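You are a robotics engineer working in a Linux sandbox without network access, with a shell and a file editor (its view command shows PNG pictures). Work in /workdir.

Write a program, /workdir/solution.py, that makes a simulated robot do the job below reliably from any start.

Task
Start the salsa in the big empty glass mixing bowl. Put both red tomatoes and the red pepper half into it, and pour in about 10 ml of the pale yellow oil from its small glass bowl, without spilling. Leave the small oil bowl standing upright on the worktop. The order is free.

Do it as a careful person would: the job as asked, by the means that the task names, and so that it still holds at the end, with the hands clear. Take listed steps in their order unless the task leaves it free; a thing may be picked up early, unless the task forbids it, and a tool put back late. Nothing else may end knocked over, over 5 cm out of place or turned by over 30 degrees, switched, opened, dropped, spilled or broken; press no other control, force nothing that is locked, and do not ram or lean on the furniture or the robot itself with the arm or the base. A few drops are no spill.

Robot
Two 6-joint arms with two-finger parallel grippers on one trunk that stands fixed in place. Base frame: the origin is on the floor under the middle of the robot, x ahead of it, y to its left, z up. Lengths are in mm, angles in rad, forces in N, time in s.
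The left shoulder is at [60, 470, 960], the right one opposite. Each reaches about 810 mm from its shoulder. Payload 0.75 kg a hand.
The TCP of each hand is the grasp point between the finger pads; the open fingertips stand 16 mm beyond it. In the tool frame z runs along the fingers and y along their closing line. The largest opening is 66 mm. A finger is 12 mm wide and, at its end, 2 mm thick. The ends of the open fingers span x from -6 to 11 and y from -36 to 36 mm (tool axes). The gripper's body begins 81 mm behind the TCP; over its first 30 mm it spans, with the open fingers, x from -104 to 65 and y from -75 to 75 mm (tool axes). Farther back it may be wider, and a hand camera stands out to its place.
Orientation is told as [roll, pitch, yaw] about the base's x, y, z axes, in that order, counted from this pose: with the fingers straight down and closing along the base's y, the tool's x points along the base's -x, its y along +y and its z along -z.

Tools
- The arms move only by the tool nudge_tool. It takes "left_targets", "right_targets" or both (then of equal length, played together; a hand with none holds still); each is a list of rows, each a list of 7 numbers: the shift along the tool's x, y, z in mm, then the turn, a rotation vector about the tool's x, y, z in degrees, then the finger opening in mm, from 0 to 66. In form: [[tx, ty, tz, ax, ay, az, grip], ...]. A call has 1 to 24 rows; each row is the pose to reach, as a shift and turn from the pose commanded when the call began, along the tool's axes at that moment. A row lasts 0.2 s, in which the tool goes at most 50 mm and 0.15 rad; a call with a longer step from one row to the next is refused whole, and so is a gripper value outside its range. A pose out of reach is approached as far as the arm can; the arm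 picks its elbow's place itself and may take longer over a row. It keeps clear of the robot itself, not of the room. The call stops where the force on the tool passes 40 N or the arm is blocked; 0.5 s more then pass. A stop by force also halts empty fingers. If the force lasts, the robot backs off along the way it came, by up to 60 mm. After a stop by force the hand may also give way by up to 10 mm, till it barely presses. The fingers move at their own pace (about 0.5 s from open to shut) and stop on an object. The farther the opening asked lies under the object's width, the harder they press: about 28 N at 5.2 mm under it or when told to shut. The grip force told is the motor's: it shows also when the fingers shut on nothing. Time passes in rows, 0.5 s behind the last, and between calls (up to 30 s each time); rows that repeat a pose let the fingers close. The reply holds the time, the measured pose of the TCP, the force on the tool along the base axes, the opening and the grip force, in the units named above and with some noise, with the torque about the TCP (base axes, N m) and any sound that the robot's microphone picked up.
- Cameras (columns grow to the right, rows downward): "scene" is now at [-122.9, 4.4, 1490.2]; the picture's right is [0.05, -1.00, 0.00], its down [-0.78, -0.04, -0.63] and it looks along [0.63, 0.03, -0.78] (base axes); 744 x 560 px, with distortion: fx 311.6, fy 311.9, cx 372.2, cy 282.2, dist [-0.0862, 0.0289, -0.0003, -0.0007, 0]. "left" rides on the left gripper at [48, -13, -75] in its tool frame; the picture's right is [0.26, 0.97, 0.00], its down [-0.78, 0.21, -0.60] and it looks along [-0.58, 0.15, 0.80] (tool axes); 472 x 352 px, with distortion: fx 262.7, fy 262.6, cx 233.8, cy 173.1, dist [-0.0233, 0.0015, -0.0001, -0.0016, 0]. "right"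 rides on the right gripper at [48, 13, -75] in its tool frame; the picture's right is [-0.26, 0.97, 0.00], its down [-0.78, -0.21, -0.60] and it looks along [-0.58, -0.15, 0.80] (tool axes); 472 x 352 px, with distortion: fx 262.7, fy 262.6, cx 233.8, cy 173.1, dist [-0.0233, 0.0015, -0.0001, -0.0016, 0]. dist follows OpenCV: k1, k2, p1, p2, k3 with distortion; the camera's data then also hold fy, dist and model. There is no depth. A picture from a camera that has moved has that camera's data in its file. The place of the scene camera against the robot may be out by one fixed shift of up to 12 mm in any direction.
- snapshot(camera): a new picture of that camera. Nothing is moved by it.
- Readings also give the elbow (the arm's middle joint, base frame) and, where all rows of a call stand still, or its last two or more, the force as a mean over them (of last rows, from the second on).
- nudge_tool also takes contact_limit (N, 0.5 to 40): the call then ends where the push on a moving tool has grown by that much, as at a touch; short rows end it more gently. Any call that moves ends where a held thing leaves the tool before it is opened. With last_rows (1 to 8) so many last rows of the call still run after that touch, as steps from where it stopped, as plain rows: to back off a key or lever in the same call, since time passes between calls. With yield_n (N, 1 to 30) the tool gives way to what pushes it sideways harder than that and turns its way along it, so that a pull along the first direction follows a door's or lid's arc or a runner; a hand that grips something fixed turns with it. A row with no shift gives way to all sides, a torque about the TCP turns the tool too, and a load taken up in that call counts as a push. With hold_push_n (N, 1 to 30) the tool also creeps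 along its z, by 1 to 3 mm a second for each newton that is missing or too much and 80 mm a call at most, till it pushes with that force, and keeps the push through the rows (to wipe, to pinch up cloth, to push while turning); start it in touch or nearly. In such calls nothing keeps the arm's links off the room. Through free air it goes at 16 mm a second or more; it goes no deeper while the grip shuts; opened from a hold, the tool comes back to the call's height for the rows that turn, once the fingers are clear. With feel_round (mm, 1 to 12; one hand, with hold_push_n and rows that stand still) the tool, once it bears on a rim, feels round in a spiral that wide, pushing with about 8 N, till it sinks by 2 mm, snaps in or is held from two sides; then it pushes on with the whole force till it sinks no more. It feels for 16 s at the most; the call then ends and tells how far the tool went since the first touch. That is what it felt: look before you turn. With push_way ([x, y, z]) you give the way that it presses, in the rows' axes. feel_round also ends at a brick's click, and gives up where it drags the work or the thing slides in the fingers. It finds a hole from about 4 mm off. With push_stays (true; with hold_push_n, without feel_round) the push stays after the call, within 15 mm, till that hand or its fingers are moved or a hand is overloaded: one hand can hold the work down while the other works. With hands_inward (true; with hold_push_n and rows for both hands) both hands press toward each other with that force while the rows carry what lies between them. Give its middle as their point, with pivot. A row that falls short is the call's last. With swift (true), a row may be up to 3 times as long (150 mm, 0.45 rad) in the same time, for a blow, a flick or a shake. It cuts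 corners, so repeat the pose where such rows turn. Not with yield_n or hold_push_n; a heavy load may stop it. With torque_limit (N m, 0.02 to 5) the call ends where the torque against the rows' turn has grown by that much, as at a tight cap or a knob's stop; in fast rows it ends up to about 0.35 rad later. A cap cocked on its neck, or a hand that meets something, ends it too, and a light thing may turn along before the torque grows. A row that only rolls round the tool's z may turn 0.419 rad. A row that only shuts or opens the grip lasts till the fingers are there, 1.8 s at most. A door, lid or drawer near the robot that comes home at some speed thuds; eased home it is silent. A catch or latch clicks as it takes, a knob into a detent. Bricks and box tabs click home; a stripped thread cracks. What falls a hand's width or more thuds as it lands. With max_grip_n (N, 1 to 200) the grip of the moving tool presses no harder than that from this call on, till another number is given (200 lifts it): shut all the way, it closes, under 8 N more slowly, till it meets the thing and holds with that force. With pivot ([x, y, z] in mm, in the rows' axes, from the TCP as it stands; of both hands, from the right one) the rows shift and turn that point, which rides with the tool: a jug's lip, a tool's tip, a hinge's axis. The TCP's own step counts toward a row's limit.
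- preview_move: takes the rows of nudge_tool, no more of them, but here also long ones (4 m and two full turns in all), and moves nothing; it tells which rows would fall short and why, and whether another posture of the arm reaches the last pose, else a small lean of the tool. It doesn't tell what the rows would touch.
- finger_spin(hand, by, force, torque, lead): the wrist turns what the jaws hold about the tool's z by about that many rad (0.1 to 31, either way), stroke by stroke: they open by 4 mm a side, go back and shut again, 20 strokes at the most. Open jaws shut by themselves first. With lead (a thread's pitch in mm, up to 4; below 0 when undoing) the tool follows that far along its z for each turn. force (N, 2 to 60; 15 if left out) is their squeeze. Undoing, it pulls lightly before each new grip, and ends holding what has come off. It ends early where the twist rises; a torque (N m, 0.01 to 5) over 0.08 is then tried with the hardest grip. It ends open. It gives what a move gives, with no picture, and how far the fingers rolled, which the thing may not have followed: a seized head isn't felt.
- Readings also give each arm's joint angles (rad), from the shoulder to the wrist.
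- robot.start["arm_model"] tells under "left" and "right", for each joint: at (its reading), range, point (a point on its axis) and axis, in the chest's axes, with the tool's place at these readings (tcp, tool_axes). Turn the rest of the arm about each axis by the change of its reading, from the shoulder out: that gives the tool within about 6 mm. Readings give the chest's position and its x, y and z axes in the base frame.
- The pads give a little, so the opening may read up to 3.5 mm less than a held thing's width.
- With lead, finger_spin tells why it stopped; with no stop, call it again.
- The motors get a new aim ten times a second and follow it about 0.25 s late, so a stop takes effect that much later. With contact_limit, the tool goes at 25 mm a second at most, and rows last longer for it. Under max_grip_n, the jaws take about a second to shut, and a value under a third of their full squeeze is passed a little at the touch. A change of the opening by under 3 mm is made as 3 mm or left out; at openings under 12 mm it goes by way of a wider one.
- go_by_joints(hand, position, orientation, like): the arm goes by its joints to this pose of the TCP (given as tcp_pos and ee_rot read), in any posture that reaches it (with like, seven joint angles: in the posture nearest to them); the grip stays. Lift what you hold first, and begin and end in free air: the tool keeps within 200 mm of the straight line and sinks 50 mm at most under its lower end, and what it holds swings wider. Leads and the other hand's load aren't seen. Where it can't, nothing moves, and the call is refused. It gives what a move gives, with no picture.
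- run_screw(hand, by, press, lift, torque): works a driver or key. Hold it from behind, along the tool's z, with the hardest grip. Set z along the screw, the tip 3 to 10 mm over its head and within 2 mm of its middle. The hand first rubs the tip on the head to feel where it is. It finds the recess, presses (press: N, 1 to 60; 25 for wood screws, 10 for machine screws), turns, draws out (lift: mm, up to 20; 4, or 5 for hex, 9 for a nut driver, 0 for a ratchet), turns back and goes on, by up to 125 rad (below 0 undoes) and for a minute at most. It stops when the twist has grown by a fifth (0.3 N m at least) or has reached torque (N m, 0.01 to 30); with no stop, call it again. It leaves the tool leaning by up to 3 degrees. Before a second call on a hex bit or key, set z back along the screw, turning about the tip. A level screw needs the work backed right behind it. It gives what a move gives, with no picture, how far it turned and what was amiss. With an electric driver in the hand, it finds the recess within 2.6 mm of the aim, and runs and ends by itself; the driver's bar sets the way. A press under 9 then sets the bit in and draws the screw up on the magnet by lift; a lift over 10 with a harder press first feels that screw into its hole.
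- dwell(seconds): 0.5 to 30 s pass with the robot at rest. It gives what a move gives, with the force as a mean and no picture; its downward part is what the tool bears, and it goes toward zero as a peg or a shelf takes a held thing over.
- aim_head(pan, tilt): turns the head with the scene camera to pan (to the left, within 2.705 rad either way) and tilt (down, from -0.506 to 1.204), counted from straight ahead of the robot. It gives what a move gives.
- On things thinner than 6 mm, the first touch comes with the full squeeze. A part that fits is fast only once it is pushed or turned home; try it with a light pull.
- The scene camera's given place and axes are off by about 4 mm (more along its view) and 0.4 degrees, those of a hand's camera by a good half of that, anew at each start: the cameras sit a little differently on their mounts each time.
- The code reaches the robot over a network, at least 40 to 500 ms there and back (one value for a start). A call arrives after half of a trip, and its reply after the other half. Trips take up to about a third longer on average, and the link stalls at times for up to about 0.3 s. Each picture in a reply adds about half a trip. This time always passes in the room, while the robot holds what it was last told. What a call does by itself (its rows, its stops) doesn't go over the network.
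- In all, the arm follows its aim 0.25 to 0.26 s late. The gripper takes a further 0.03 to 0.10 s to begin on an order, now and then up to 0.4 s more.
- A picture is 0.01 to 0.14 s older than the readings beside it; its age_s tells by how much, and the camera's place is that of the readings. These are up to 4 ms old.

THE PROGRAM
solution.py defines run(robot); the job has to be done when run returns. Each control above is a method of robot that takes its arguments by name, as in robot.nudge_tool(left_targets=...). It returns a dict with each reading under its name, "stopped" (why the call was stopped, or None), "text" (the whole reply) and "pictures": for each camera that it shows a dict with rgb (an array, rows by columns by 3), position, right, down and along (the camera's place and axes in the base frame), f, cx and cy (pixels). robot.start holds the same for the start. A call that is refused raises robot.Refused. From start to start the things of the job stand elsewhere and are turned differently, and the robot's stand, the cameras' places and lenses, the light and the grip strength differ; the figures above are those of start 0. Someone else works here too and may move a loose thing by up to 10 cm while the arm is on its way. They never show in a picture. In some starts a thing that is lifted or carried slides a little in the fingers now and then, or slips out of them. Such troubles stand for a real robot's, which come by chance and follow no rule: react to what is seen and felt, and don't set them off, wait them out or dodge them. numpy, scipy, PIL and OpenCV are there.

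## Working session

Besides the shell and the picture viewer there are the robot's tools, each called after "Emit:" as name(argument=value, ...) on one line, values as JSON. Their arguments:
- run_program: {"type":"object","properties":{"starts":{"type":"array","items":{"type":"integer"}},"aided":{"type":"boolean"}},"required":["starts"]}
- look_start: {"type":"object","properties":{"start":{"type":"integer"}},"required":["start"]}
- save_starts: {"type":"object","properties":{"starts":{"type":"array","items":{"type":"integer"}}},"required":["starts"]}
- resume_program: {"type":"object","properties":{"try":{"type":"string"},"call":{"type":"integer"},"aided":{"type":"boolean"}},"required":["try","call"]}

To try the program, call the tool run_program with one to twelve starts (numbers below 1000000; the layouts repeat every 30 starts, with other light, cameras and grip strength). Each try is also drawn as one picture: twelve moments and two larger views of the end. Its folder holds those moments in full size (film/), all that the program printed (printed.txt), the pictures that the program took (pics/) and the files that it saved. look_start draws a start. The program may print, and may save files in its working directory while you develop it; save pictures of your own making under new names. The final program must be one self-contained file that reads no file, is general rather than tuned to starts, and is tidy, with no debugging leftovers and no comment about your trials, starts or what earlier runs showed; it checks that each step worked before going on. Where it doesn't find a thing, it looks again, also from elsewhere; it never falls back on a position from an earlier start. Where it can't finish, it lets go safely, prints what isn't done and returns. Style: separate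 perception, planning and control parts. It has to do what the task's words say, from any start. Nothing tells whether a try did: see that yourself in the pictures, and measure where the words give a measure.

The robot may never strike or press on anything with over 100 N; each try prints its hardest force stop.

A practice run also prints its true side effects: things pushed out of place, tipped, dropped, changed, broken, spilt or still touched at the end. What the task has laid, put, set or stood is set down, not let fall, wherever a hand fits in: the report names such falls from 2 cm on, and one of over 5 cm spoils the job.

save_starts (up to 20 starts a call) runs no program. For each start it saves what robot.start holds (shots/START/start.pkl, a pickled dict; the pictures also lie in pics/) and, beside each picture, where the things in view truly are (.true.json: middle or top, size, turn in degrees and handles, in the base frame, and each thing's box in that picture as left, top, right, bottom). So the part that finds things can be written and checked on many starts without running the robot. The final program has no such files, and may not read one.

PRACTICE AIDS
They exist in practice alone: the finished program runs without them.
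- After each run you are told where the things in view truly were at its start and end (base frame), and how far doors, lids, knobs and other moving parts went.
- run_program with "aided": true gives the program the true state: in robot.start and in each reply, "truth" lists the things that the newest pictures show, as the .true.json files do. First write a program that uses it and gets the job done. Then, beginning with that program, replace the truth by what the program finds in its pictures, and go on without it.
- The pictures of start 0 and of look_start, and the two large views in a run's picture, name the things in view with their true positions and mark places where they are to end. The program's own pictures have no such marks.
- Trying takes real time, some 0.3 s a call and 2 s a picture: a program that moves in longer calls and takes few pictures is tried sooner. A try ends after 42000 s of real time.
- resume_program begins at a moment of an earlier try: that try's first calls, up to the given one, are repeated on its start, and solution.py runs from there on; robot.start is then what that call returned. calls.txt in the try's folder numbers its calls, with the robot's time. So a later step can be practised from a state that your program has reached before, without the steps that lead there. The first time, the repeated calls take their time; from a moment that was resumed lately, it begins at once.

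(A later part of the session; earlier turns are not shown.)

```bash
cd /workdir; cat src/f_job.py
```

```text
# ---------------------------------------------------------------- control: the job

OIL_WANTED = 10.0
GENTLE_GRIP, PINCH_GRIP = 4.5, 25.0
SLANTS = [(0, 0), (0, 0), (0.25, 0), (-0.2, 0.15), (0, -0.25), (0, 0.25)]


def planned(plan, what):
    if plan is None:
        raise Trouble(f"no way was found to {what}")
    return plan


class Job:
    def __init__(self, robot):
        self.robot = robot
        self.arms = [Arm(robot, "right"), Arm(robot, "left")]
        self.survey = None
        self.oil_arm, self.oil_radii, self.oil_standing = None, [], True
        self.put_in, self.attempts = 0, []

    # ------------------------------------------------------------ looking

    def park(self):
        for arm in self.arms:
            arm.park()

    def room(self, without=None):
        lumps = [(thing.centre, 25, TOP + 46) if thing.kind == "tomato" else (thing.centre, 36, TOP + 31)
                 for thing in self.survey.vegetables]
        if self.survey.oil is not None:
            lumps.append((self.survey.oil, 43, TOP + SMALL_HEIGHT))
        room = Room(self.survey.bowl, lumps)
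        return room if without is None else room.without(without)

    def nearest_first(self, point):
        return sorted(self.arms, key=lambda arm: norm(point - arm.chain.shoulder))

    def look_at(self, arm, target, slant=(0, 0)):
        """An empty hand's picture of the target from above, taken into the survey."""
        arm.withdraw()
        arm.grip = OPEN
        room = None if self.survey.bowl is None else self.room()
        arm.travel(planned(arm.planner.viewpoint(room, target, slant), "look at a spot"))
        view = arm.look(self.survey.worktop)
        self.survey.update(view)
        return view

    def search(self, found):
        """Looks from the head, then from each hand all over the worktop, until found() is true."""
        self.park()
        for _ in range(2):
            self.survey.update()
            if found():
                return True
        for arm in self.arms:
            for x, y in ((350, 350), (560, 350), (520, 130), (350, 110)):
                self.look_at(arm, np.array([x, -y * arm.mirror, TOP]))
                if found():
                    self.park()
                    return True
            arm.park()
        return False

    def get_bearings(self):
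        """Maps the worktop and looks for the mixing bowl. Tells whether it was found."""
        self.park()
        self.survey = Survey(self.robot)
        for arm in self.arms:
            arm.look(self.survey.worktop)
        return self.search(lambda: self.survey.bowl is not None)

    # ------------------------------------------------------------ carrying

    def enter_bowl(self, arm, plan):
        """Takes the load along the way in of plan(), and plans anew if the mixing bowl is moved. Returns the plan."""
        for _ in range(5):
            bowl, chosen = self.survey.bowl, plan()
            arm.travel(chosen.way_in[0])
            arm.look(self.survey.worktop)
            if not self.survey.update(holding=arm.holds) or norm(self.survey.bowl - bowl) > 7:
                continue
            arm.descend(*chosen.way_in[1:], step=10, swing=0.03, within=2.5)
            self.survey.update(holding=arm.holds)
            if norm(self.survey.bowl - bowl) <= 7:
                return chosen
            arm.withdraw()
        raise Trouble("the mixing bowl was not seen standing still")

    def put_down(self, arm):
        """Sets what the hand holds back on the worktop, and takes the hand away."""
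        arm.withdraw()
        name, grasp = arm.holds, arm.grasp
        grasp = arm.planner.put_back(self.room(without=grasp.place()), grasp) or grasp
        arm.travel(grasp.way_out[2])
        arm.look(self.survey.worktop)
        arm.descend(grasp.way_out[1], step=12, within=2)
        arm.descend(grasp.pose, step=3, within=1.5)
        arm.let_go(grasp.opening)
        if name == "oil bowl":
            self.survey.oil = at_height(grasp.place(), TOP + 15)
        arm.way_back = grasp.way_in[::-1]
        arm.withdraw()

    # ------------------------------------------------------------ the oil

    def oil_in_bowl(self, gauging):
        return oil_volume(self.oil_radii[gauging] / self.oil_arm.calibration.scale())

    def oil_poured(self):
        return self.oil_in_bowl(0) - self.oil_in_bowl(-1) if self.oil_radii else 0.0

    def gauge_oil(self, arm):
        """Measures the oil in the standing small bowl, and returns the bowl's foot."""
        readings = []
        for slant in SLANTS:
            view = self.look_at(arm, self.survey.oil, slant)
            result = measure_oil(view, self.survey.oil, arm.calibration.scale())
            if result and view.located:
                foot = result[0]
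                self.survey.oil = foot + 15 * UP
                readings = [reading for reading in readings if norm(reading[0] - foot) < 4]
                if unit(view.pose.p - foot)[2] > 0.88:
                    readings.append(result)
            if sum(share > 0.8 for _, _, share in readings) >= 2:
                break
        if not readings:
            self.survey.not_oil.append(self.survey.oil)
            self.survey.oil = None
            raise Trouble("the oil could not be measured")
        feet, radii, shares = zip(*readings)
        self.oil_radii.append(np.average(radii, weights=np.array(shares) ** 8))
        self.oil_standing = True
        return feet[-1]

    def pouring_tilt(self):
        return pouring_tilt(self.oil_in_bowl(0) - OIL_WANTED) - 0.017

    def pinch_oil_bowl(self, arm, foot):
        """Takes the small bowl by its wall, and returns its pose on the tool."""
        grasp = planned(arm.planner.pinch(self.room(without=foot), foot, self.pouring_tilt()), "take the oil bowl")
        arm.grip = grasp.opening
        arm.travel(grasp.way_in[0])
        for pose, step, within, allowed in zip(grasp.way_in[1:], (16, 8), (2, 1.2), (4, 3)):
            arm.descend(pose, step=step, within=within)
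            result = measure_oil(arm.look(self.survey.worktop), foot + 15 * UP, arm.calibration.scale())
            if result is None or norm(result[0] - foot) > allowed:
                raise Trouble("the oil bowl is no longer where it was")
        arm.take("oil bowl", grasp, PINCH_GRIP, 1, 9)
        held = arm.pose.inverse() @ Pose(foot, np.eye(3))
        arm.grasp = Grasp(grasp.way_in[:2] + [arm.pose], grasp.way_out, grasp.opening, held.outer(SMALL_BOWL_SHAPE))
        arm.way_back, self.oil_standing = grasp.way_out, False
        arm.go(grasp.way_out[1], step=6, swing=0.02)
        arm.withdraw()
        return held

    def tip_oil_bowl(self, arm, held):
        """Carries the held bowl over the mixing bowl, tilts it till it keeps what it should, and rights it again."""
        pour = self.enter_bowl(arm, lambda: planned(
            arm.planner.pour(self.room(without=self.survey.oil), arm.pose, held, self.pouring_tilt()), "pour"))
        tilt = self.pouring_tilt()
        try:
            arm.go(*pour.tilting(0.3, tilt - 0.04), step=5, swing=0.015)
            arm.go(pour.pose(tilt), step=2, swing=0.006)
            self.robot.dwell(seconds=8)
        finally:
            arm.go(*arm.rest_of(pour.tilting(tilt, 0.3)), step=5, swing=0.03)
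            self.robot.dwell(seconds=2)

    def pour_oil(self):
        """One round of gauging and pouring. Tells whether enough oil is in."""
        if self.survey.oil is None and not self.search(lambda: self.survey.oil is not None):
            raise Trouble("the oil bowl was not found")
        arm = self.oil_arm = self.nearest_first(self.survey.oil)[0]
        foot = self.gauge_oil(arm)
        if self.oil_poured() > OIL_WANTED - 2:
            return True
        self.tip_oil_bowl(arm, self.pinch_oil_bowl(arm, foot))
        self.put_down(arm)
        return False

    # ------------------------------------------------------------ the vegetables

    def choose_arms(self, thing, contents):
        """The arm that takes the thing, and the one that can lay it low into the mixing bowl."""
        room, routes = self.room(without=thing.centre), []
        for taker in self.nearest_first(thing.centre):
            grasp = taker.planner.grasp_vegetable(room, thing)
            others = [arm for arm in self.arms if arm is not taker and thing.kind == "tomato"]
            for layer in [taker] + others if grasp else []:
                release = layer.planner.release(room, room.bowl + contents, grasp.shape, OPEN)
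                if release and release.fall < 20 and layer is taker:
                    return taker, layer
                if release:
                    routes.append((release.fall + 12 * (layer is not taker), taker, layer))
        return planned(min(routes, key=lambda route: route[0], default=None), f"move the {thing.kind}")[1:]

    def take_vegetable(self, arm, thing):
        for slant in SLANTS[1:4]:
            view = self.look_at(arm, thing.centre, slant)
            near = [other for other in find_vegetables(view) if norm(other.centre - thing.centre) < 25]
            if near and view.located:
                break
        else:
            raise Trouble(f"the {thing.kind} is no longer where it was")
        thing = near[0]
        grasp = planned(arm.planner.grasp_vegetable(self.room(without=thing.centre), thing), f"take the {thing.kind}")
        arm.travel(grasp.way_in[0])
        arm.descend(grasp.way_in[1], step=16, within=2)
        grasp = grasp.shifted(self.offset(arm, thing.kind, grasp.pose.outer(grasp.shape), 8))
        arm.descend(grasp.pose, step=8, within=1.5)
        self.offset(arm, thing.kind, grasp.pose.outer(grasp.shape), 9)
        arm.take(thing.kind, grasp, GENTLE_GRIP, 25, OPEN - 1)
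        self.survey.vegetables = [other for other in self.survey.vegetables if norm(other.centre - thing.centre) > 35]
        arm.way_back = grasp.way_out
        arm.withdraw()

    def offset(self, arm, kind, points, allowed):
        """How far the hand's camera sees a vegetable from the points at which it is expected."""
        shift = vegetable_shift(arm.look(self.survey.worktop), points)
        if shift is None or norm(shift) > allowed:
            raise Trouble(f"the {kind} is no longer where it was")
        return shift

    def hand_over(self, giver, taker):
        """Passes a tomato to the hand that reaches better into the mixing bowl."""
        ball = giver.grasp.shape.mean(0)
        offer, take = planned(giver.planner.meeting(taker.planner, self.survey.bowl, ball), "pass the tomato on")
        grasp = planned(taker.planner.free_place(self.room()), "lay the tomato aside if need be")
        giver.travel(offer)
        giver.look(self.survey.worktop)
        giver.go(offer, within=2)
        taker.travel(take.shifted(-70 * take.R[:, 2]))
        taker.look(self.survey.worktop)
        taker.descend(take.shifted(-45 * take.R[:, 2]), step=12, within=2)
        shift = self.offset(taker, "tomato", giver.pose.outer(giver.grasp.shape), 14)
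        taker.descend(take.shifted(shift), step=8, within=1.5)
        self.offset(taker, "tomato", giver.pose.outer(giver.grasp.shape) + shift, 8)
        taker.take("tomato", grasp, GENTLE_GRIP, 35, 56)
        taker.way_back, giver.way_back = [], [offer, offer.shifted(-70 * offer.R[:, 2])]
        giver.let_go(OPEN)
        giver.park()

    def lay_in_bowl(self, arm, contents):
        opening = min(OPEN, round(arm.width) + 14)
        release = self.enter_bowl(arm, lambda: planned(
            arm.planner.release(self.room(), self.survey.bowl + contents, arm.grasp.shape, opening), "reach into the bowl"))
        arm.descend(release.pose, step=6, within=3)
        arm.let_go(opening)
        arm.withdraw()

    def add_vegetable(self):
        """One round of looking and moving a vegetable. Tells whether none is left outside the bowl."""
        if not self.search(lambda: self.survey.vegetables or self.put_in >= 3) or not self.survey.vegetables:
            return True
        thing = min(self.survey.vegetables, key=lambda thing: (
            sum(norm(thing.centre - place) < 40 for place in self.attempts) // 2, thing.kind != "tomato", thing.centre[0]))
        self.attempts.append(thing.centre)
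        area, balls = bowl_contents(self.survey.scene, self.survey.bowl)
        contents = np.reshape(balls, (-1, 3))
        taker, layer = self.choose_arms(thing, contents)
        self.take_vegetable(taker, thing)
        try:
            if layer is not taker:
                self.hand_over(taker, layer)
            self.lay_in_bowl(layer, contents)
        finally:
            self.clear_hands()
            self.put_in += bowl_contents(self.survey.scene, self.survey.bowl)[0] > area + 500
        return False

    # ------------------------------------------------------------ the whole

    def clear_hands(self):
        """Sets down whatever is held, takes both hands out of the way and looks again."""
        for arm in sorted(self.arms, key=lambda arm: arm.holds is not None):
            for _ in range(4):
                try:
                    if arm.holds:
                        self.put_down(arm)
                    arm.park()
                    break
                except (Trouble, self.robot.Refused):
                    arm.way_back = [arm.pose, arm.planner.raised(arm.pose, hand_shape(OPEN, arm.mirror))]
        if self.survey:
            self.survey.update()

    def repeat(self, step, rounds):
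        """Repeats a step until it reports success; after trouble the hands are cleared and the next round looks anew."""
        for _ in range(rounds):
            try:
                if step():
                    return True
            except (Trouble, self.robot.Refused) as trouble:
                print(f"Trying again: {trouble}.")
                self.clear_hands()
            if any(arm.holds for arm in self.arms):
                break
        return False

    def left_to_do(self):
        left = [f"the {arm.holds} could not be set down" for arm in self.arms if arm.holds]
        left += [f"a {thing.kind} lies outside the bowl" for thing in self.survey.vegetables]
        if self.put_in + len(self.survey.vegetables) < 3:
            left.append(f"only {self.put_in} of the three vegetables were seen to go in")
        if not self.oil_standing:
            left.append("the oil bowl was not seen standing again, so the oil that went in is not known")
        elif abs(self.oil_poured() - OIL_WANTED) > 3:
            left.append(f"{self.oil_poured():.0f} ml of oil went in instead of {OIL_WANTED:.0f}")
        return left


def run(robot):
    job = Job(robot)
    if not job.repeat(job.get_bearings, 2):
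        print("Not done: the mixing bowl was not found.")
        return
    job.repeat(job.pour_oil, 7)
    job.repeat(job.add_vegetable, 10)
    job.clear_hands()
    left = job.left_to_do()
    print("Not done: " + "; ".join(left) + "." if left else f"Done, with {job.oil_poured():.1f} ml of oil.")
```

```bash
cd /workdir; cat src/d_plan.py
```

```text
# ---------------------------------------------------------------- planning: shapes and obstacles

BOWL_FLOOR = TOP + 6
SAFE = TOP + BIG_HEIGHT + 20     # things travel above this height
LIP_HEIGHT = BIG_HEIGHT + 44     # over the worktop, when pouring: all of the small bowl stays above the big one's rim
PAD = np.array([3.3, 0.0, 0.0])  # the middle between the finger pads, on the tool
BALL = PAD + [0.0, 0.0, 6.0]     # the middle of a held tomato, on the tool


def along(corners, spacing):
    """Points on the lines from corner to corner."""
    corners = np.array(corners, float)
    return np.vstack([np.linspace(a, b, int(norm(b - a) / spacing) + 2) for a, b in zip(corners, corners[1:])])


def rings(levels, count=16):
    return np.vstack([radius * heading(np.arange(count) * 2 * np.pi / count) + height * UP for radius, height in levels])


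@lru_cache(None)
def hand_shape(opening, mirror):
    """Points on the hand's outline, in the tool's frame."""
    finger = [(16, -1, 9, 36), (0, -7, 11, 41), (-20, -14, 17, 49), (-40, -21, 25, 59), (-55, -27, 29, 62), (-72, -23, 21, 60)]
    parts = [along([(level[edge], side * (level[3] - (OPEN - opening) / 2), level[0]) for level in finger], 10)
             for edge in (1, 2) for side in (-1, 1)]
    boxes = [(-23, 23, -76, 76, (-79, -99)), (-30, 30, -30, 30, (-79,)), (38, 62, 2, 22, (-72, -92)),
             (-112, -60, -23, 23, (-96, -136)), (-42, 25, -25, 25, (-99, -135)), (-28, 28, -28, 28, (-165, -200))]
    for x0, x1, y0, y1, levels in boxes:
        parts += [along([(x0, y0, z), (x1, y0, z), (x1, y1, z), (x0, y1, z), (x0, y0, z)], 16) for z in levels]
    return np.unique(np.vstack(parts), axis=0) * [1, mirror, 1]


def vegetable_shape(thing):
    """Points on a vegetable as it lies."""
    if thing.kind == "tomato":
        return thing.centre + 24.5 * rings([(np.cos(a), 0.92 * np.sin(a)) for a in np.linspace(-1.5, 1.5, 7)], 10)
    outline = thing.outline[::max(1, len(thing.outline) // 16)] - thing.centre
    return thing.centre + np.vstack([outline * share - UP * depth for share, depth in ((1, 0), (0.9, 13), (0.6, 24), (0.25, 28))])


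SMALL_BOWL_SHAPE = rings([(25, 0), (33, 12), (38, 26), (41, 29), (41, 38)])


class Room:
    """What a hand has to keep clear of: the mixing bowl's wall, and lumps given as (middle, radius, top)."""

    WALL = np.array([(0, 3), (48, 3), (60, 11), (73, 26), (83, 41), (90, 56), (95, 72), (97, 80), (100, 84), (100, 96)])
    GAPS = cv2.distanceTransform(cv2.polylines(np.ones((300, 300), np.uint8), [WALL.astype(np.int32)], False, 0),
                                 cv2.DIST_L2, 5) - 3

    def __init__(self, bowl, lumps=()):
        self.bowl = bowl
        self.lumps = np.array([(*centre[:2], radius, top) for centre, radius, top in lumps]).reshape(-1, 4)

    def without(self, point):
        return Room(self.bowl, [(lump, lump[2], lump[3]) for lump in self.lumps if norm(lump[:2] - point[:2]) > 25])

    def clearance(self, points):
        """The least gap between these points and any obstacle; below 0 where they meet one."""
        points = points[points[:, 2] < SAFE]
        if len(points) == 0:
            return 20.0
        radius = np.hypot(points[:, 0] - self.bowl[0], points[:, 1] - self.bowl[1])
        gap = self.GAPS[np.clip(points[:, 2] - TOP + 0.5, 0, 299).astype(int), np.minimum(radius + 0.5, 299).astype(int)].min()
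        if len(self.lumps):
            aside = norm(points[:, None, :2] - self.lumps[:, :2]) - self.lumps[:, 2]
            gap = min(gap, np.maximum(aside, points[:, None, 2] - self.lumps[:, 3]).min())
        return float(gap)

    def resting_heights(self, contents, places, shapes, margin):
        """How low each shape's origin can come over each place, over the bowl and the balls that lie in it."""
        grid = plane_grid(self.bowl - 250, self.bowl + 250, 2, 0)[..., :2]
        profile = TOP + np.where(self.GAPS < margin, np.arange(300)[:, None], 0).max(0)
        floor = profile[np.minimum(norm(grid - self.bowl[:2]) + 0.5, 299).astype(int)]
        for ball in contents:
            rise = (TOMATO_RADIUS + margin / 2) ** 2 - norm(grid - ball[:2]) ** 2
            floor = np.maximum(floor, (ball[2] + np.sqrt(np.abs(rise))) * (rise > 0))
        heights = []
        for place in places:
            cells = np.clip((place[:, None, :2] + shapes[..., :2] - grid[0, 0]) / 2 + 0.5, 0, 249).astype(int)
            heights.append((floor[cells[..., 0], cells[..., 1]] - shapes[..., 2]).max(1))
        return np.array(heights)

    def cost(self, way, shape, wanted=10.0):
        """What it costs to move the shape along the way: nothing with the wanted gap, everything with none."""
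        gap = self.clearance(way[-1].outer(shape))
        if gap > 0:
            for pose in subdivide(way, 15, 0.15):
                gap = min(gap, self.clearance(pose.outer(shape)))
        return np.inf if gap <= 0 else (max(0.0, wanted - gap) / 4) ** 2


def subdivide(way, step, swing):
    poses = [way[0]]
    for a, b in zip(way, way[1:]):
        distance, angle = a.gap(b)
        count = int(max(distance / step, angle / swing)) + 1
        poses += [a.toward(b, (k + 1) / count) for k in range(count)]
    return poses


# ---------------------------------------------------------------- planning: ways of one hand

def cheapest(costs, complete, tries=20000):
    """The best plan, or None. complete(index, spare) gives a candidate's extra cost and plan, or None."""
    best, best_cost = None, np.inf
    for flat in np.argsort(costs, axis=None)[:tries]:
        index = np.unravel_index(flat, costs.shape)
        if costs[index] >= best_cost - 0.1:
            break
        result = complete(*index, best_cost - costs[index])
        if result:
            best_cost, best = costs[index] + result[0], result[1]
    return best


class Grasp:
    """How to take a thing: the way in, the way out, the opening, and the thing's shape on the tool."""

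    def __init__(self, way_in, way_out, opening, shape):
        self.way_in, self.way_out, self.opening, self.shape = way_in, way_out, opening, shape
        self.pose = way_in[-1]

    def place(self):
        return self.pose.outer(self.shape).mean(0)

    def shifted(self, shift):
        return Grasp(*([pose.shifted(shift) for pose in way] for way in (self.way_in, self.way_out)), self.opening, self.shape)


class Release:
    """How to lay a thing into the mixing bowl: the way in, the pose in which to let go, and how far it then drops."""

    def __init__(self, way_in, pose, fall):
        self.way_in, self.pose, self.fall = way_in, pose, fall


class Planner:
    """Searches for poses and ways that one arm can reach and that keep clear of the room."""

    LEANS = (0.15, 0.3, 0.42, 0.54, 0.66, 0.78, 0.9, 1.0)

    def __init__(self, calibration, mirror):
        self.calibration, self.chain, self.mirror = calibration, calibration.chain, mirror
        # The reach that is left unused: in a stretched arm the joints' friction reads as a force that stops it.
        self.spare = 25.0
        turns = [(0.0, 0.0)] + [(side, lean) for lean in self.LEANS for side in np.arange(-6, 6) * np.pi / 6]
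        self.axes = np.array([tool_axes(side, lean, side - twist) for side, lean in turns for twist in np.arange(-7, 8) * 0.39])

    def azimuth(self, point):
        return bearing(point - self.calibration.shoulder())

    def axes_at(self, point):
        return turn(UP * self.azimuth(point)) @ self.axes

    def strain(self, places, axes):
        """How awkward tool poses are: leaning, twisted or near the end of the arm's reach. Infinite beyond it."""
        arm = places + axes @ self.chain.wrist - self.calibration.shoulder()
        spare = self.calibration.reach() - norm(arm)
        side = np.cross(UP, unit(arm * [1, 1, 0]))
        lean = np.arccos(np.clip(-axes[..., 2, 2], -1, 1))
        twist = np.arctan2(np.sum(axes[..., 0] * side, -1), np.sum(axes[..., 1] * side, -1))
        cost = (lean / 0.6) ** 2 + (np.sum(axes[..., 2] * side, -1) / 0.6) ** 2 + (twist / 1.8) ** 2
        return np.where(spare > self.spare, cost + (np.maximum(55 - spare, 0) / 22) ** 2, np.inf)

    def spare_reach(self, pose):
        return self.calibration.reach() - norm(pose.outer(self.chain.wrist) - self.calibration.shoulder())

    def within_reach(self, pose, spare):
        """The pose, drawn level toward the shoulder until that much of the arm's reach is left."""
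        arm = pose.outer(self.chain.wrist) - self.calibration.shoulder()
        allowed = np.sqrt(max((self.calibration.reach() - spare) ** 2 - arm[2] ** 2, 0))
        return pose.shifted(-unit(at_height(arm, 0)) * max(0.0, norm(arm[:2]) - allowed))

    def lifted(self, pose, height):
        """A pose that much higher, in which the arm is not stretched farther than is easy, or than it was."""
        return self.within_reach(pose.shifted(UP * height), np.clip(self.spare_reach(pose), self.spare, 45))

    def raised(self, pose, shape):
        return self.lifted(pose, max(0.0, SAFE - pose.outer(shape)[:, 2].min()))

    def can_follow(self, way):
        q = None
        for pose in subdivide(way, 60, 0.4):
            q = self.calibration.joints(pose, q)
            if q is None or not self.chain.allows(q, 0.07) or q[4] < 0.25:
                return False
        return True

    def crossing(self, q, goal, shape):
        """Poses from these readings to the goal's posture, on a way by the joints that stays high."""
        end = self.calibration.joints(goal)
        if end is None:
            raise Trouble("a pose is out of reach")
        shares = np.linspace(0, 1, int(np.abs(end - q).max() / 0.15) + 3)
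        for arch in np.arange(0, 0.5, 0.05):
            way = [self.calibration.tool(q + t * (end - q) - np.eye(6)[1] * arch * np.sin(np.pi * t)) for t in shares]
            lowest = [pose.outer(shape)[:, 2].min() for pose in way]
            if min(lowest) > min(lowest[0], lowest[-1], SAFE) - 3:
                break
        return way[1:-1] + [goal]

    def viewpoint(self, room, target, slant=(0, 0)):
        """A high pose from which the camera sees the target between the open fingers, from above or at a slant."""
        camera, hand, axes = self.calibration.camera_on_tool(), hand_shape(OPEN, self.mirror), self.axes_at(target)
        sights = axes @ camera.R @ unit(np.array([0, -0.33, 1]))
        drop = ((camera.p - hand) @ axes[:, 2].T).max(0)
        distances = np.maximum(205, (SAFE + drop - target[2]) / np.maximum(-sights[:, 2], 0.1))
        places = target - sights * distances[:, None] - axes @ camera.p
        costs = self.strain(places, axes) + 12 * norm(sights - [*slant, -1]) ** 2

        def complete(i, spare):
            line = target - sights[i] * np.arange(30, 150, 8)[:, None]
            extra = 0 if room is None else np.clip(25 - Room(room.bowl).clearance(line), 0, 25) / 10
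            pose = Pose(places[i], axes[i])
            return (extra, pose) if extra < spare and self.can_follow([pose]) else None

        return cheapest(costs, complete)

    def complete_grasp(self, room, pose, opening, back, body, spare):
        """The extra cost and the Grasp that end at this pose, or None. The body is the thing's shape as it lies."""
        hand = hand_shape(opening, self.mirror)
        if pose.outer(hand)[:, 2].min() < TOP + 3 or room.clearance(pose.outer(hand)) <= 0:
            return None
        near = pose.shifted(-back * pose.R[:, 2])
        way_in = [self.raised(near, hand), near, pose]
        cost = room.cost(way_in, hand)
        if cost >= spare:
            return None
        # What stands under the mixing bowl's rim is first drawn out from under it.
        overhang = max(0.0, BIG_RIM + 12 - norm((body - room.bowl)[:, :2]).min())
        free = pose.shifted(12 * UP + overhang * unit(at_height(body.mean(0) - room.bowl, 0)))
        shape = pose.inner(body)
        loaded = np.vstack([hand, shape])
        way_out = [pose, free, self.raised(free, loaded)]
        cost += room.cost(way_out[1:], loaded, 6)
        if cost >= spare or not self.can_follow(way_in + way_out[1:]):
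            return None
        return cost, Grasp(way_in, way_out, opening, shape)

    def grasp_vegetable(self, room, thing):
        if thing.kind == "tomato":
            axes = self.axes_at(thing.centre)
            middles, costs = thing.centre + 3 * UP - 3 * axes[:, :, 2], (axes[:, 2, 1] / 0.35) ** 2
        else:
            options = [(middle, tool_axes(angle + flip - np.pi / 2, lean), cost)
                       for middle, angle, cost in spans(thing) for flip in (0, np.pi) for lean in np.arange(-0.9, 0.91, 0.15)]
            if not options:
                return None
            middles, axes, costs = map(np.array, zip(*options))
        places, body = middles - axes @ PAD, vegetable_shape(thing)
        return cheapest(costs + self.strain(places, axes),
                        lambda i, spare: self.complete_grasp(room, Pose(places[i], axes[i]), OPEN, 52, body, spare))

    def release(self, room, contents, shape, opening):
        """The Release that lays the held shape lowest into the mixing bowl, or None."""
        hand, axes = hand_shape(opening, self.mirror), self.axes_at(room.bowl)
        axes = axes[self.strain(room.bowl + 50 * UP - 45 * heading(self.azimuth(room.bowl)), axes) < 6]
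        spots = np.vstack([rings([(radius, 0)], max(1, radius // 3)) for radius in (0, 16, 26, 34, 42, 50)])
        places = room.bowl + spots[:, None] - axes @ shape.mean(0)
        for points, margin, first in ((shape, 3, True), (hand[hand[:, 2] > -140], 6, False)):
            heights = room.resting_heights(contents, places, points @ axes.transpose(0, 2, 1), margin)
            places[..., 2] = heights if first else np.maximum(places[..., 2], heights)
        falls = places[..., 2] + (shape @ axes[:, 2].T).min(0) - BOWL_FLOOR
        # The first thing goes to one side, which leaves room for the others.
        aside = norm(spots - 40 * heading(self.azimuth(room.bowl) + 1.1 * self.mirror)) / 16
        costs = (falls / 8) ** 2 + 0.4 * self.strain(places, axes) + (norm(spots) / 60 if len(contents) else aside)[:, None] ** 2
        loaded = np.vstack([hand, shape])

        def complete(k, i, spare):
            pose = Pose(places[k, i], axes[i])
            way = [self.raised(pose, loaded), self.lifted(pose, 35), pose]
            cost = room.cost(way[:2] + [way[1].toward(pose, 0.8)], loaded, 6)
            return (cost, Release(way[:2], pose, falls[k, i])) if cost < spare and self.can_follow(way) else None

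        return cheapest(np.where(falls < 44, costs, np.inf), complete, 1500)

    def meeting(self, other, bowl, ball):
        """Poses near the mixing bowl in which this hand offers the ball on its tool and the other takes it; or None."""
        offer = tool_axes(self.mirror * np.pi / 2, 1.0, self.mirror * np.pi / 2)
        take = tool_axes(other.mirror * np.pi / 2, 1.0, np.pi)
        spots = np.linspace(at_height(bowl, SAFE + 45), [300, 0, SAFE + 45], 16)
        costs = self.strain(spots - offer @ ball, offer) + other.strain(spots - take @ BALL, take) + norm(spots - spots[0]) / 60

        def complete(i, spare):
            poses = Pose(spots[i] - offer @ ball, offer), Pose(spots[i] - take @ BALL, take)
            return (0, poses) if self.can_follow(poses[:1]) and other.can_follow(poses[1:]) else None

        return cheapest(costs, complete)

    def free_place(self, room):
        """A Grasp, to be run backward, that lays a tomato on a free spot on this arm's side of the mixing bowl; or None."""
        for offset in plane_grid((0, 170), (90, 330), 40, 22).reshape(-1, 3):
            ball = Vegetable("tomato", room.bowl + offset * [1, -self.mirror, 1], None)
            grasp = room.clearance(vegetable_shape(ball)) > 10 and self.grasp_vegetable(room, ball)
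            if grasp:
                return grasp
        return None

    def pinch(self, room, foot, tilt):
        """A Grasp of the small bowl by its wall, from which it can be poured into the mixing bowl."""
        options = []
        for side in self.azimuth(foot) + np.arange(24) * np.pi / 12:
            outward = heading(side)
            fingers, closing = -np.cos(0.3) * UP - np.sin(0.3) * outward, np.cos(0.3) * outward - np.sin(0.3) * UP
            square = np.column_stack([np.cross(self.mirror * closing, fingers), self.mirror * closing, fingers])
            pad = foot + SMALL_HEIGHT * UP + 40.3 * outward + 8 * fingers
            for slant in (0, 0.25, -0.25, 0.5, -0.5, 0.75, -0.75):
                axes = turn(closing * slant) @ square
                options.append((pad - axes @ (PAD + [0, 0, 8]), axes, (slant / 0.25) ** 2))
        places, axes, costs = map(np.array, zip(*options))

        def complete(i, spare):
            result = self.complete_grasp(room, Pose(places[i], axes[i]), 22, 40, foot + SMALL_BOWL_SHAPE, spare)
            if result:
                grasp = result[1]
                if self.pour(room, grasp.way_out[-1], grasp.pose.inverse() @ Pose(foot, np.eye(3)), tilt):
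                    return result
            return None

        return cheapest(costs + self.strain(places, axes), complete)

    def put_back(self, room, grasp):
        """The Grasp, run backward, that sets its thing down on the nearest free spot; or None."""
        for shift in rings([(0, 0)], 1).tolist() + rings([(25, 0), (50, 0), (75, 0)], 12).tolist():
            pose = grasp.pose.shifted(shift)
            body = pose.outer(grasp.shape)
            result = room.clearance(body) > 0 and self.complete_grasp(room, pose, grasp.opening, 45, body, np.inf)
            if result:
                return result[1]
        return None

    def pour(self, room, start, held, tilt):
        """A Pour for the small bowl that sits on the tool as held, carried upright from the start pose."""
        loaded = np.vstack([hand_shape(4, self.mirror), held.outer(SMALL_BOWL_SHAPE)])
        pinched, outward = bearing(held.inner(PAD)), turn(UP * self.azimuth(room.bowl))
        sides = [(side, ((abs(side) - 1.9) / 0.5) ** 2 + 1.5 * (side < 0)) for side in (1.55, 1.9, 2.3, 2.7, -1.55, -1.9, -2.3)]
        spots = np.vstack([rings([(radius, LIP_HEIGHT)], max(1, radius // 5)) for radius in (0, 25, 42)]) @ outward.T
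        pours, costs = [], []
        for side, cost in sides:
            spout = held @ Pose(np.zeros(3), turn(UP * (pinched + self.mirror * side)))
            for swing in np.arange(-12, 13) * 0.2:
                pours.append(Pour(spout, bearing(start.R @ spout.R[:, 0]) + swing, room.bowl))
                costs.append(cost + (swing / 2) ** 2)
        strain = 0
        for angle in (0.3, tilt + 0.12):
            poses = [pour.pose(angle) for pour in pours]
            strain += 0.5 * self.strain(spots[:, None] + [pose.p for pose in poses], np.array([pose.R for pose in poses]))
        costs = strain + costs + (norm(spots[:, None, :2]) / 35) ** 2

        def complete(k, i, spare):
            pour = Pour(pours[i].spout, pours[i].direction, room.bowl + spots[k])
            if room.clearance(pour.pose(tilt).outer(loaded)) <= 0:
                return None
            pour.way_in = [self.raised(pour.pose(0), loaded), pour.pose(0.3)]
            way = pour.way_in + pour.tilting(0.3, tilt + 0.12)
            cost = room.cost(way, loaded, 12)
            return (cost, pour) if cost < spare and self.can_follow([start] + way) else None

        return cheapest(costs, complete, 3000)


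class Pour:
    """Tool poses that tilt the small bowl about its lip. The spout is the bowl's pose on the tool, x toward the lip."""

    def __init__(self, spout, direction, lip):
        self.spout, self.direction, self.lip, self.way_in = spout, direction, lip, []

    def pose(self, tilt):
        axes = turn(UP * self.direction) @ turn([0, tilt, 0])
        return Pose(self.lip - axes @ [SMALL_RIM, 0, SMALL_HEIGHT], axes) @ self.spout.inverse()

    def tilting(self, start, end):
        return [self.pose(tilt) for tilt in np.linspace(start, end, int(abs(end - start) / 0.12) + 2)[1:]]


def pouring_tilt(volume):
    """The tilt at which the small bowl keeps just this much oil."""
    return np.radians(np.interp(volume, [2, 6.5, 10, 14.6, 20.5, 28, 38, 50], [65, 55, 50, 45, 40, 35, 30, 25]))


def spans(thing):
    """Where the fingers can close across an outline: the middle, the closing line's bearing, and a cost."""
    outline = along(np.vstack([thing.outline, thing.outline[:1]]), 1.0) - thing.centre
    for angle in np.arange(0, np.pi, 0.13):
        closing, aside = heading(angle), heading(angle + np.pi / 2)
        depth, offset = outline @ closing, outline @ aside
        for shift in np.arange(-12, 13, 3):
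            strips = [depth[np.abs(offset - shift - nudge) < 8] for nudge in (-3, 0, 3)]
            if min(map(len, strips)) == 0:
                continue
            ends = np.array([(strip.min(), strip.max()) for strip in strips])
            width, slopes = ends[1, 1] - ends[1, 0], (ends[2] - ends[0]) / 6
            if 30 < width < OPEN - 4:
                cost = (max(width - 52, 0) / 4) ** 2 + np.sum((slopes / 0.25) ** 2) + (shift / 9) ** 2
                yield thing.centre + closing * ends[1].mean() + aside * shift - 3 * UP, angle, cost
```

```bash
cd /workdir; cat src/a_base.py src/b_view.py
```

```text
from functools import lru_cache

import cv2
import numpy as np
from scipy.optimize import least_squares
from scipy.spatial.transform import Rotation

# All lengths are in mm, angles in rad, volumes in ml.
TOP = 900.0                      # height of the worktop
UP = np.array([0.0, 0.0, 1.0])
FINGERS_DOWN = np.diag([-1.0, 1.0, -1.0])
OPEN = 66.0


class Trouble(Exception):
    """A step that cannot be carried on."""


# ---------------------------------------------------------------- geometry

def turn(vector):
    return cv2.Rodrigues(np.asarray(vector, float))[0]


def turn_of(matrix):
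    return Rotation.from_matrix(matrix).as_rotvec()


def norm(v):
    return np.linalg.norm(v, axis=-1)


def unit(v):
    return v / norm(v)[..., None]


def heading(angle):
    angle = np.asarray(angle, float)
    return np.stack([np.cos(angle), np.sin(angle), np.zeros_like(angle)], -1)


def bearing(v):
    return float(np.arctan2(v[1], v[0]))


def at_height(point, z):
    return np.array([point[0], point[1], z], float)


def tool_axes(azimuth, lean, spin=0.0):
    """Fingers leaning from straight down toward the azimuth, spun about themselves."""
    return turn(UP * azimuth) @ turn([0, -lean, 0]) @ FINGERS_DOWN @ turn(UP * spin)


class Pose:
    """A place p and axes R (as columns)."""

    def __init__(self, p, R):
        self.p, self.R = np.array(p, float), np.array(R, float)

    def __matmul__(self, other):
        return Pose(self.outer(other.p), self.R @ other.R)

    def inverse(self):
        return Pose(-self.R.T @ self.p, self.R.T)

    def outer(self, points):
        return np.asarray(points, float) @ self.R.T + self.p

    def inner(self, points):
        return (np.asarray(points, float) - self.p) @ self.R

    def shifted(self, shift):
        return Pose(self.p + shift, self.R)

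    def turned(self, vector, about):
        R = turn(vector)
        return Pose(about + R @ (self.p - about), R @ self.R)

    def gap(self, other):
        return norm(other.p - self.p), norm(turn_of(other.R @ self.R.T))

    def toward(self, other, share):
        return Pose(self.p + share * (other.p - self.p), turn(share * turn_of(other.R @ self.R.T)) @ self.R)


class Chain:
    """The kinematics of one arm, from the robot's own arm model."""

    def __init__(self, model, chest):
        self.used = [i for i, axis in enumerate(model["axis"]) if any(axis)]
        self.axes = unit(np.array(model["axis"], float)[self.used]) @ chest.R.T
        self.points = chest.outer(np.array(model["point"], float)[self.used])
        self.zero = np.array(model["at"], float)[self.used]
        self.limits = np.array(model["range"], float)[self.used]
        tool_turn = Rotation.from_matrix(np.array(model["tool_axes"], float).T).as_matrix()
        self.tool = chest @ Pose(model["tcp"], tool_turn)
        self.shoulder = self.points[1]
        self.reach = norm(self.points[2] - self.points[1]) + norm(self.points[4] - self.points[2])
        self.wrist = self.tool.inner(self.points[4])

    def forward(self, q):
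        """The tool's pose, and each joint's axis and point."""
        R, t, axes, points = np.eye(3), np.zeros(3), [], []
        for axis, point, angle in zip(self.axes, self.points, q - self.zero):
            axes.append(R @ axis)
            points.append(R @ point + t)
            step = turn(axis * angle)
            t, R = t + R @ (point - step @ point), R @ step
        return Pose(t, R) @ self.tool, np.array(axes), np.array(points)

    def allows(self, q, margin=0.03):
        return bool(np.all(q > self.limits[:, 0] + margin) and np.all(q < self.limits[:, 1] - margin))

    def inverse(self, pose, q):
        """The joint angles near q for this pose, or None."""
        q = np.array(q, float)
        for _ in range(40):
            now, axes, points = self.forward(q)
            miss = np.r_[pose.p - now.p, 200 * turn_of(pose.R @ now.R.T)]
            if norm(miss) < 0.05:
                return q
            J = np.vstack([np.cross(axes, now.p - points).T, 200 * axes.T])
            step = np.linalg.solve(J.T @ J + 4 * np.eye(6), J.T @ miss)
            q = q + step * min(1.0, 0.4 / np.abs(step).max())
        return None

    def posture(self, pose):
        """The joint angles for this pose with the elbow up and the wrist bent down, or None."""
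        q = np.array([bearing(pose.outer(self.wrist) - self.shoulder) * np.sign(self.axes[0, 2]), 0.3, 1.3, 0, 1.3, 0])
        now, axes, _ = self.forward(q)
        q[5] = np.arctan2(axes[5] @ np.cross(now.R[:, 0], pose.R[:, 0]), now.R[:, 0] @ pose.R[:, 0])
        q = self.inverse(pose, q)
        return None if q is None else (q + np.pi) % (2 * np.pi) - np.pi


# ---------------------------------------------------------------- perception: pictures

def blur(image, sigma):
    return cv2.GaussianBlur(image, (0, 0), sigma)


def masked_blur(image, mask, sigma):
    mask = mask.astype(np.float32)
    return blur(image * mask, sigma) / (blur(mask, sigma) + 1e-4)


def plane_grid(low, high, step, z):
    x, y = np.meshgrid(np.arange(low[0], high[0], step), np.arange(low[1], high[1], step), indexing="ij")
    return np.stack([x, y, np.full(x.shape, float(z))], -1)


def peak_offset(before, at, after):
    bend = before - 2 * at + after
    return 0.5 * (before - after) / bend if bend < 0 else 0.0


class View:
    """One picture with its camera's pose."""

    def __init__(self, picture):
        self.rgb = picture["rgb"].astype(np.float32)
        # Greenness against the axis from lamp light to daylight: oil is above the worktop's value, red far below.
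        self.tint = np.log(self.rgb + 8) @ np.float32([-0.6, 1.0, -0.4])
        self.grey = np.log(self.rgb.mean(2) + 8)
        axes = np.column_stack([picture["right"], picture["down"], picture["along"]])
        self.pose = Pose(picture["position"], Rotation.from_matrix(axes).as_matrix())
        self.f = float(picture["f"])
        self.K = np.array([[self.f, 0, picture["cx"]], [0, picture.get("fy", self.f), picture["cy"]], [0, 0, 1]])
        self.dist = np.array(picture.get("dist", np.zeros(5)), float)
        smooth = blur(self.rgb.max(2), 2)
        lit = smooth > 0.42 * np.percentile(smooth, 85)
        self.free = cv2.erode(lit.astype(np.uint8), np.ones((5, 5), np.uint8)).astype(np.float32)

    def project(self, points):
        c = self.pose.inner(points)
        x, y = (np.clip(c[..., i] / np.maximum(c[..., 2], 1e-6), -2, 2) for i in (0, 1))
        k1, k2, p1, p2, k3 = self.dist
        r2 = x * x + y * y
        gain = 1 + r2 * (k1 + r2 * (k2 + r2 * k3))
        u = x * gain + 2 * p1 * x * y + p2 * (r2 + 2 * x * x)
        v = y * gain + 2 * p2 * x * y + p1 * (r2 + 2 * y * y)
        return np.stack([self.K[0, 0] * u + self.K[0, 2], self.K[1, 1] * v + self.K[1, 2]], -1)

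    def rays(self, pixels):
        pixels = np.asarray(pixels, float)
        flat = cv2.undistortPointsIter(pixels.reshape(-1, 1, 2), self.K, self.dist, None, None, (3, 30, 1e-9))
        flat = flat.reshape(pixels.shape)
        return unit(np.concatenate([flat, np.ones_like(flat[..., :1])], -1) @ self.pose.R.T)

    def on_plane(self, pixels, z):
        rays = self.rays(pixels)
        return self.pose.p + rays * (z - self.pose.p[2]) / np.minimum(rays[..., 2:], -1e-6)

    def sample(self, image, points, method=cv2.INTER_LINEAR):
        """The image's values at a two-dimensional array of points; 0 outside the picture."""
        pixels = self.project(points).astype(np.float32)
        return cv2.remap(image, pixels[..., 0], pixels[..., 1], method, borderMode=cv2.BORDER_CONSTANT)

    def shows(self, points):
        """Which points lie in the picture and not behind the robot's dark parts."""
        return self.sample(self.free, points) > 0.99


class Worktop:
    """A map of the worktop's speckle, in which a hand's camera finds its true pose."""

    STEP, HALF = 1.5, 16

    def __init__(self, view):
        self.points = plane_grid((120, -850), (1150, 850), self.STEP, TOP)
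        self.known = view.shows(self.points)
        self.grain = self.grain_of(view.sample(view.grey, self.points, cv2.INTER_CUBIC), self.known, 0.5)

    @staticmethod
    def grain_of(grey, mask, fine):
        band = masked_blur(grey, mask, fine) - masked_blur(grey, mask, 3)
        band /= np.sqrt(masked_blur(band * band, mask, 9) + 1e-5)
        return (np.clip(band, -2.5, 2.5) * mask).astype(np.float32)

    def matches(self, view, search, avoid):
        """Pairs of points: where the view's pose puts a patch of speckle, and where the map has it."""
        height = view.pose.p[2] - TOP
        far = 2.4 * height + 60
        middle = (view.pose.p[:2] - self.points[0, 0, :2]) / self.STEP
        i0, j0 = np.maximum(middle - far / self.STEP, 0).astype(int)
        i1, j1 = np.maximum(middle + far / self.STEP, 0).astype(int)
        points, grain = self.points[i0:i1, j0:j1], self.grain[i0:i1, j0:j1]
        half, edge = self.HALF, self.HALF + search
        if min(grain.shape) <= 2 * edge:
            return np.zeros((0, 3)), np.zeros((0, 3))
        rays = points - view.pose.p
        mask = view.shows(points) & (norm(rays) < far) & self.known[i0:i1, j0:j1]
        for centre, radius in avoid:
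            mask &= norm(np.cross(unit(rays), centre - view.pose.p)) > radius
        grey = blur(view.grey, max(0.5, 0.5 * self.STEP * view.f / height))
        seen = self.grain_of(view.sample(grey, points), mask, 1.0)
        filled = cv2.boxFilter(mask.astype(np.float32), -1, (2 * half + 1,) * 2)
        stride = int(np.clip(np.sqrt(mask.sum() / 300), 6, 30))
        here, there = [], []
        for i in range(edge, seen.shape[0] - edge, stride):
            for j in range(edge, seen.shape[1] - edge, stride):
                if filled[i, j] < 0.7:
                    continue
                fit = cv2.matchTemplate(grain[i - edge:i + edge + 1, j - edge:j + edge + 1],
                                        seen[i - half:i + half + 1, j - half:j + half + 1], cv2.TM_CCORR_NORMED)
                a, b = np.unravel_index(fit.argmax(), fit.shape)
                if 0 < min(a, b) and max(a, b) < 2 * search and fit[a, b] > (0.3 if search > 10 else 0.45):
                    shift = [a + peak_offset(*fit[a - 1:a + 2, b]) - search,
                             b + peak_offset(*fit[a, b - 1:b + 2]) - search, 0]
                    here.append(points[i, j])
                    there.append(points[i, j] + self.STEP * np.array(shift))
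        return np.reshape(here, (-1, 3)), np.reshape(there, (-1, 3))

    def locate(self, view, rough, avoid=()):
        """Corrects the view's pose. Returns the correction's covariance, or None with the pose unchanged."""
        given = view.pose
        for search, tolerance in ([(36, 3.5)] if rough else []) + [(7, 1.5), (3, 1.0)]:
            here, there = self.matches(view, search, avoid)
            good = cv2.findHomography(here[:, :2], there[:, :2], cv2.RANSAC, tolerance)[1] if len(here) > 15 else None
            if good is None or good.sum() < 15:
                view.pose = given
                return None
            good = good.ravel() > 0
            rays, there = view.pose.inner(here[good]), there[good]

            def misses(x):
                p, world = given.p + x[:3], rays @ (turn(x[3:]) @ given.R).T
                hits = p + world * (TOP - p[2]) / world[:, 2:]
                return np.r_[(hits - there)[:, :2].ravel() / 0.5, x[:3] / 20, x[3:] / 0.1]

            fit = least_squares(misses, np.zeros(6), loss="soft_l1", x_scale=[1, 1, 1, 0.005, 0.005, 0.005])
            view.pose = Pose(given.p + fit.x[:3], turn(fit.x[3:]) @ given.R)
        return 12 * np.linalg.inv(fit.jac.T @ fit.jac)


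def fingertips(view, camera_on_tool, mirror):
    """Pairs of an open fingertip's place on the tool and the pixel at which the picture shows it."""
    outlines = np.array([[(14.9, -42, -10.5), (8.2, -33.2, 16), (-0.7, -33.2, 16), (-12.6, -37, -6)],
                         [(14.5, 42, -8.9), (8.7, 33.4, 16), (-1.1, 33, 16), (-11.8, 37, -24.1)]]) * [1, mirror, 1]
    half, search = 28, 16
    dark = np.clip((np.log(0.5 * np.percentile(view.rgb.mean(2), 85) + 8) - view.grey) / 0.5 + 0.5, 0, 1)
    pairs = []
    for outline in outlines:
        tip = outline[1:3].mean(0)
        pixels = view.project(view.pose.outer(camera_on_tool.inner(np.vstack([outline, tip]))))
        u, v = np.round(pixels[4]).astype(int)
        shape = np.zeros((8 * (2 * half + 1),) * 2, np.float32)
        cv2.fillPoly(shape, [np.round((pixels[:4] - (u, v) + half + 0.5) * 8 - 0.5).astype(np.int32)], 1.0)
        shape = cv2.resize(shape, None, fx=1 / 8, fy=1 / 8, interpolation=cv2.INTER_AREA)
        window = cv2.getRectSubPix(dark.astype(np.float32), (2 * (half + search) + 1,) * 2, (float(u), float(v)))
        fit = cv2.matchTemplate(window, shape, cv2.TM_CCOEFF_NORMED)
        a, b = np.unravel_index(fit.argmax(), fit.shape)
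        if fit[a, b] > 0.85 and 0 < min(a, b) and max(a, b) < 2 * search:
            shift = [b + peak_offset(*fit[a, b - 1:b + 2]) - search, a + peak_offset(*fit[a - 1:a + 2, b]) - search]
            pairs.append((tip, pixels[4] + shift))
    return pairs


class Calibration:
    """A Kalman filter for the gap between an arm's readings and its pose on the worktop's map.

    Its state: six joint offsets, the map's shift, turn and scale, and the shift and turn of the camera on its mount.
    """

    SPREAD = np.r_[0.02, 0.01, 0.01, 0.05, 0.05, 0.03, [10.0] * 3, [0.007] * 3, 0.015, 1.6, 1.6, 3.0, [0.004] * 3]
    DRIFT = np.r_[[0.001] * 6, [0.8] * 3, [0.0] * 10]
    NOISE = np.r_[[0.4] * 3, [0.0015] * 3]
    MIDDLE = np.array([450.0, 0.0, TOP])

    def __init__(self, chain, mount):
        self.chain, self.mount = chain, mount
        self.x, self.cov, self.count = np.zeros(19), np.diag(self.SPREAD ** 2), 0

    def on_map(self, pose):
        R = turn(self.x[9:12])
        return Pose(self.MIDDLE + self.x[6:9] + self.scale() * R @ (pose.p - self.MIDDLE), R @ pose.R)

    def tool(self, q):
        return self.on_map(self.chain.forward(q + self.x[:6])[0])

    def shoulder(self):
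        return self.on_map(Pose(self.chain.shoulder, np.eye(3))).p

    def scale(self):
        return 1 + self.x[12]

    def reach(self):
        return self.chain.reach * self.scale()

    def joints(self, pose, q=None):
        """The readings (near q, if given) at which the tool truly has this pose, or None."""
        R = turn(self.x[9:12]).T
        plain = Pose(self.MIDDLE + R @ (pose.p - self.MIDDLE - self.x[6:9]) / self.scale(), R @ pose.R)
        q = self.chain.posture(plain) if q is None else self.chain.inverse(plain, q + self.x[:6])
        return None if q is None else q - self.x[:6]

    def camera_on_tool(self):
        return self.mount @ Pose(self.x[13:16], turn(self.x[16:19]))

    def camera(self, q):
        return self.tool(q) @ self.camera_on_tool()

    def learn(self, q, seen, seen_cov):
        expected = self.camera(q)
        _, axes, points = self.chain.forward(q + self.x[:6])
        lever, none = expected.p - self.MIDDLE, np.zeros((3, 3))
        H = np.block([[np.cross(axes, expected.p - points).T, np.eye(3), np.cross(np.eye(3), lever).T,
                       lever[:, None], expected.R, none],
                      [axes.T, none, np.eye(3), np.zeros((3, 1)), none, expected.R]])
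        miss = np.r_[seen.p - expected.p, turn_of(seen.R @ expected.R.T)]
        self.cov = self.cov + np.diag(self.DRIFT ** 2)
        self.update(H, miss, seen_cov + np.diag(self.NOISE ** 2))
        self.count += 1

    def learn_fingertip(self, view, tip, pixel):
        def shown(x):
            return view.project(view.pose.outer((self.mount @ Pose(x[:3], turn(x[3:]))).inner(tip)))

        H = np.zeros((2, 19))
        H[:, 13:] = np.column_stack([(shown(self.x[13:] + step) - shown(self.x[13:])) / 1e-4 for step in 1e-4 * np.eye(6)])
        self.update(H, pixel - shown(self.x[13:]), np.eye(2) * 1.2 ** 2)

    def update(self, H, miss, noise):
        gain = self.cov @ H.T @ np.linalg.inv(H @ self.cov @ H.T + noise)
        self.x, self.cov = self.x + gain @ miss, (np.eye(19) - gain @ H) @ self.cov
```

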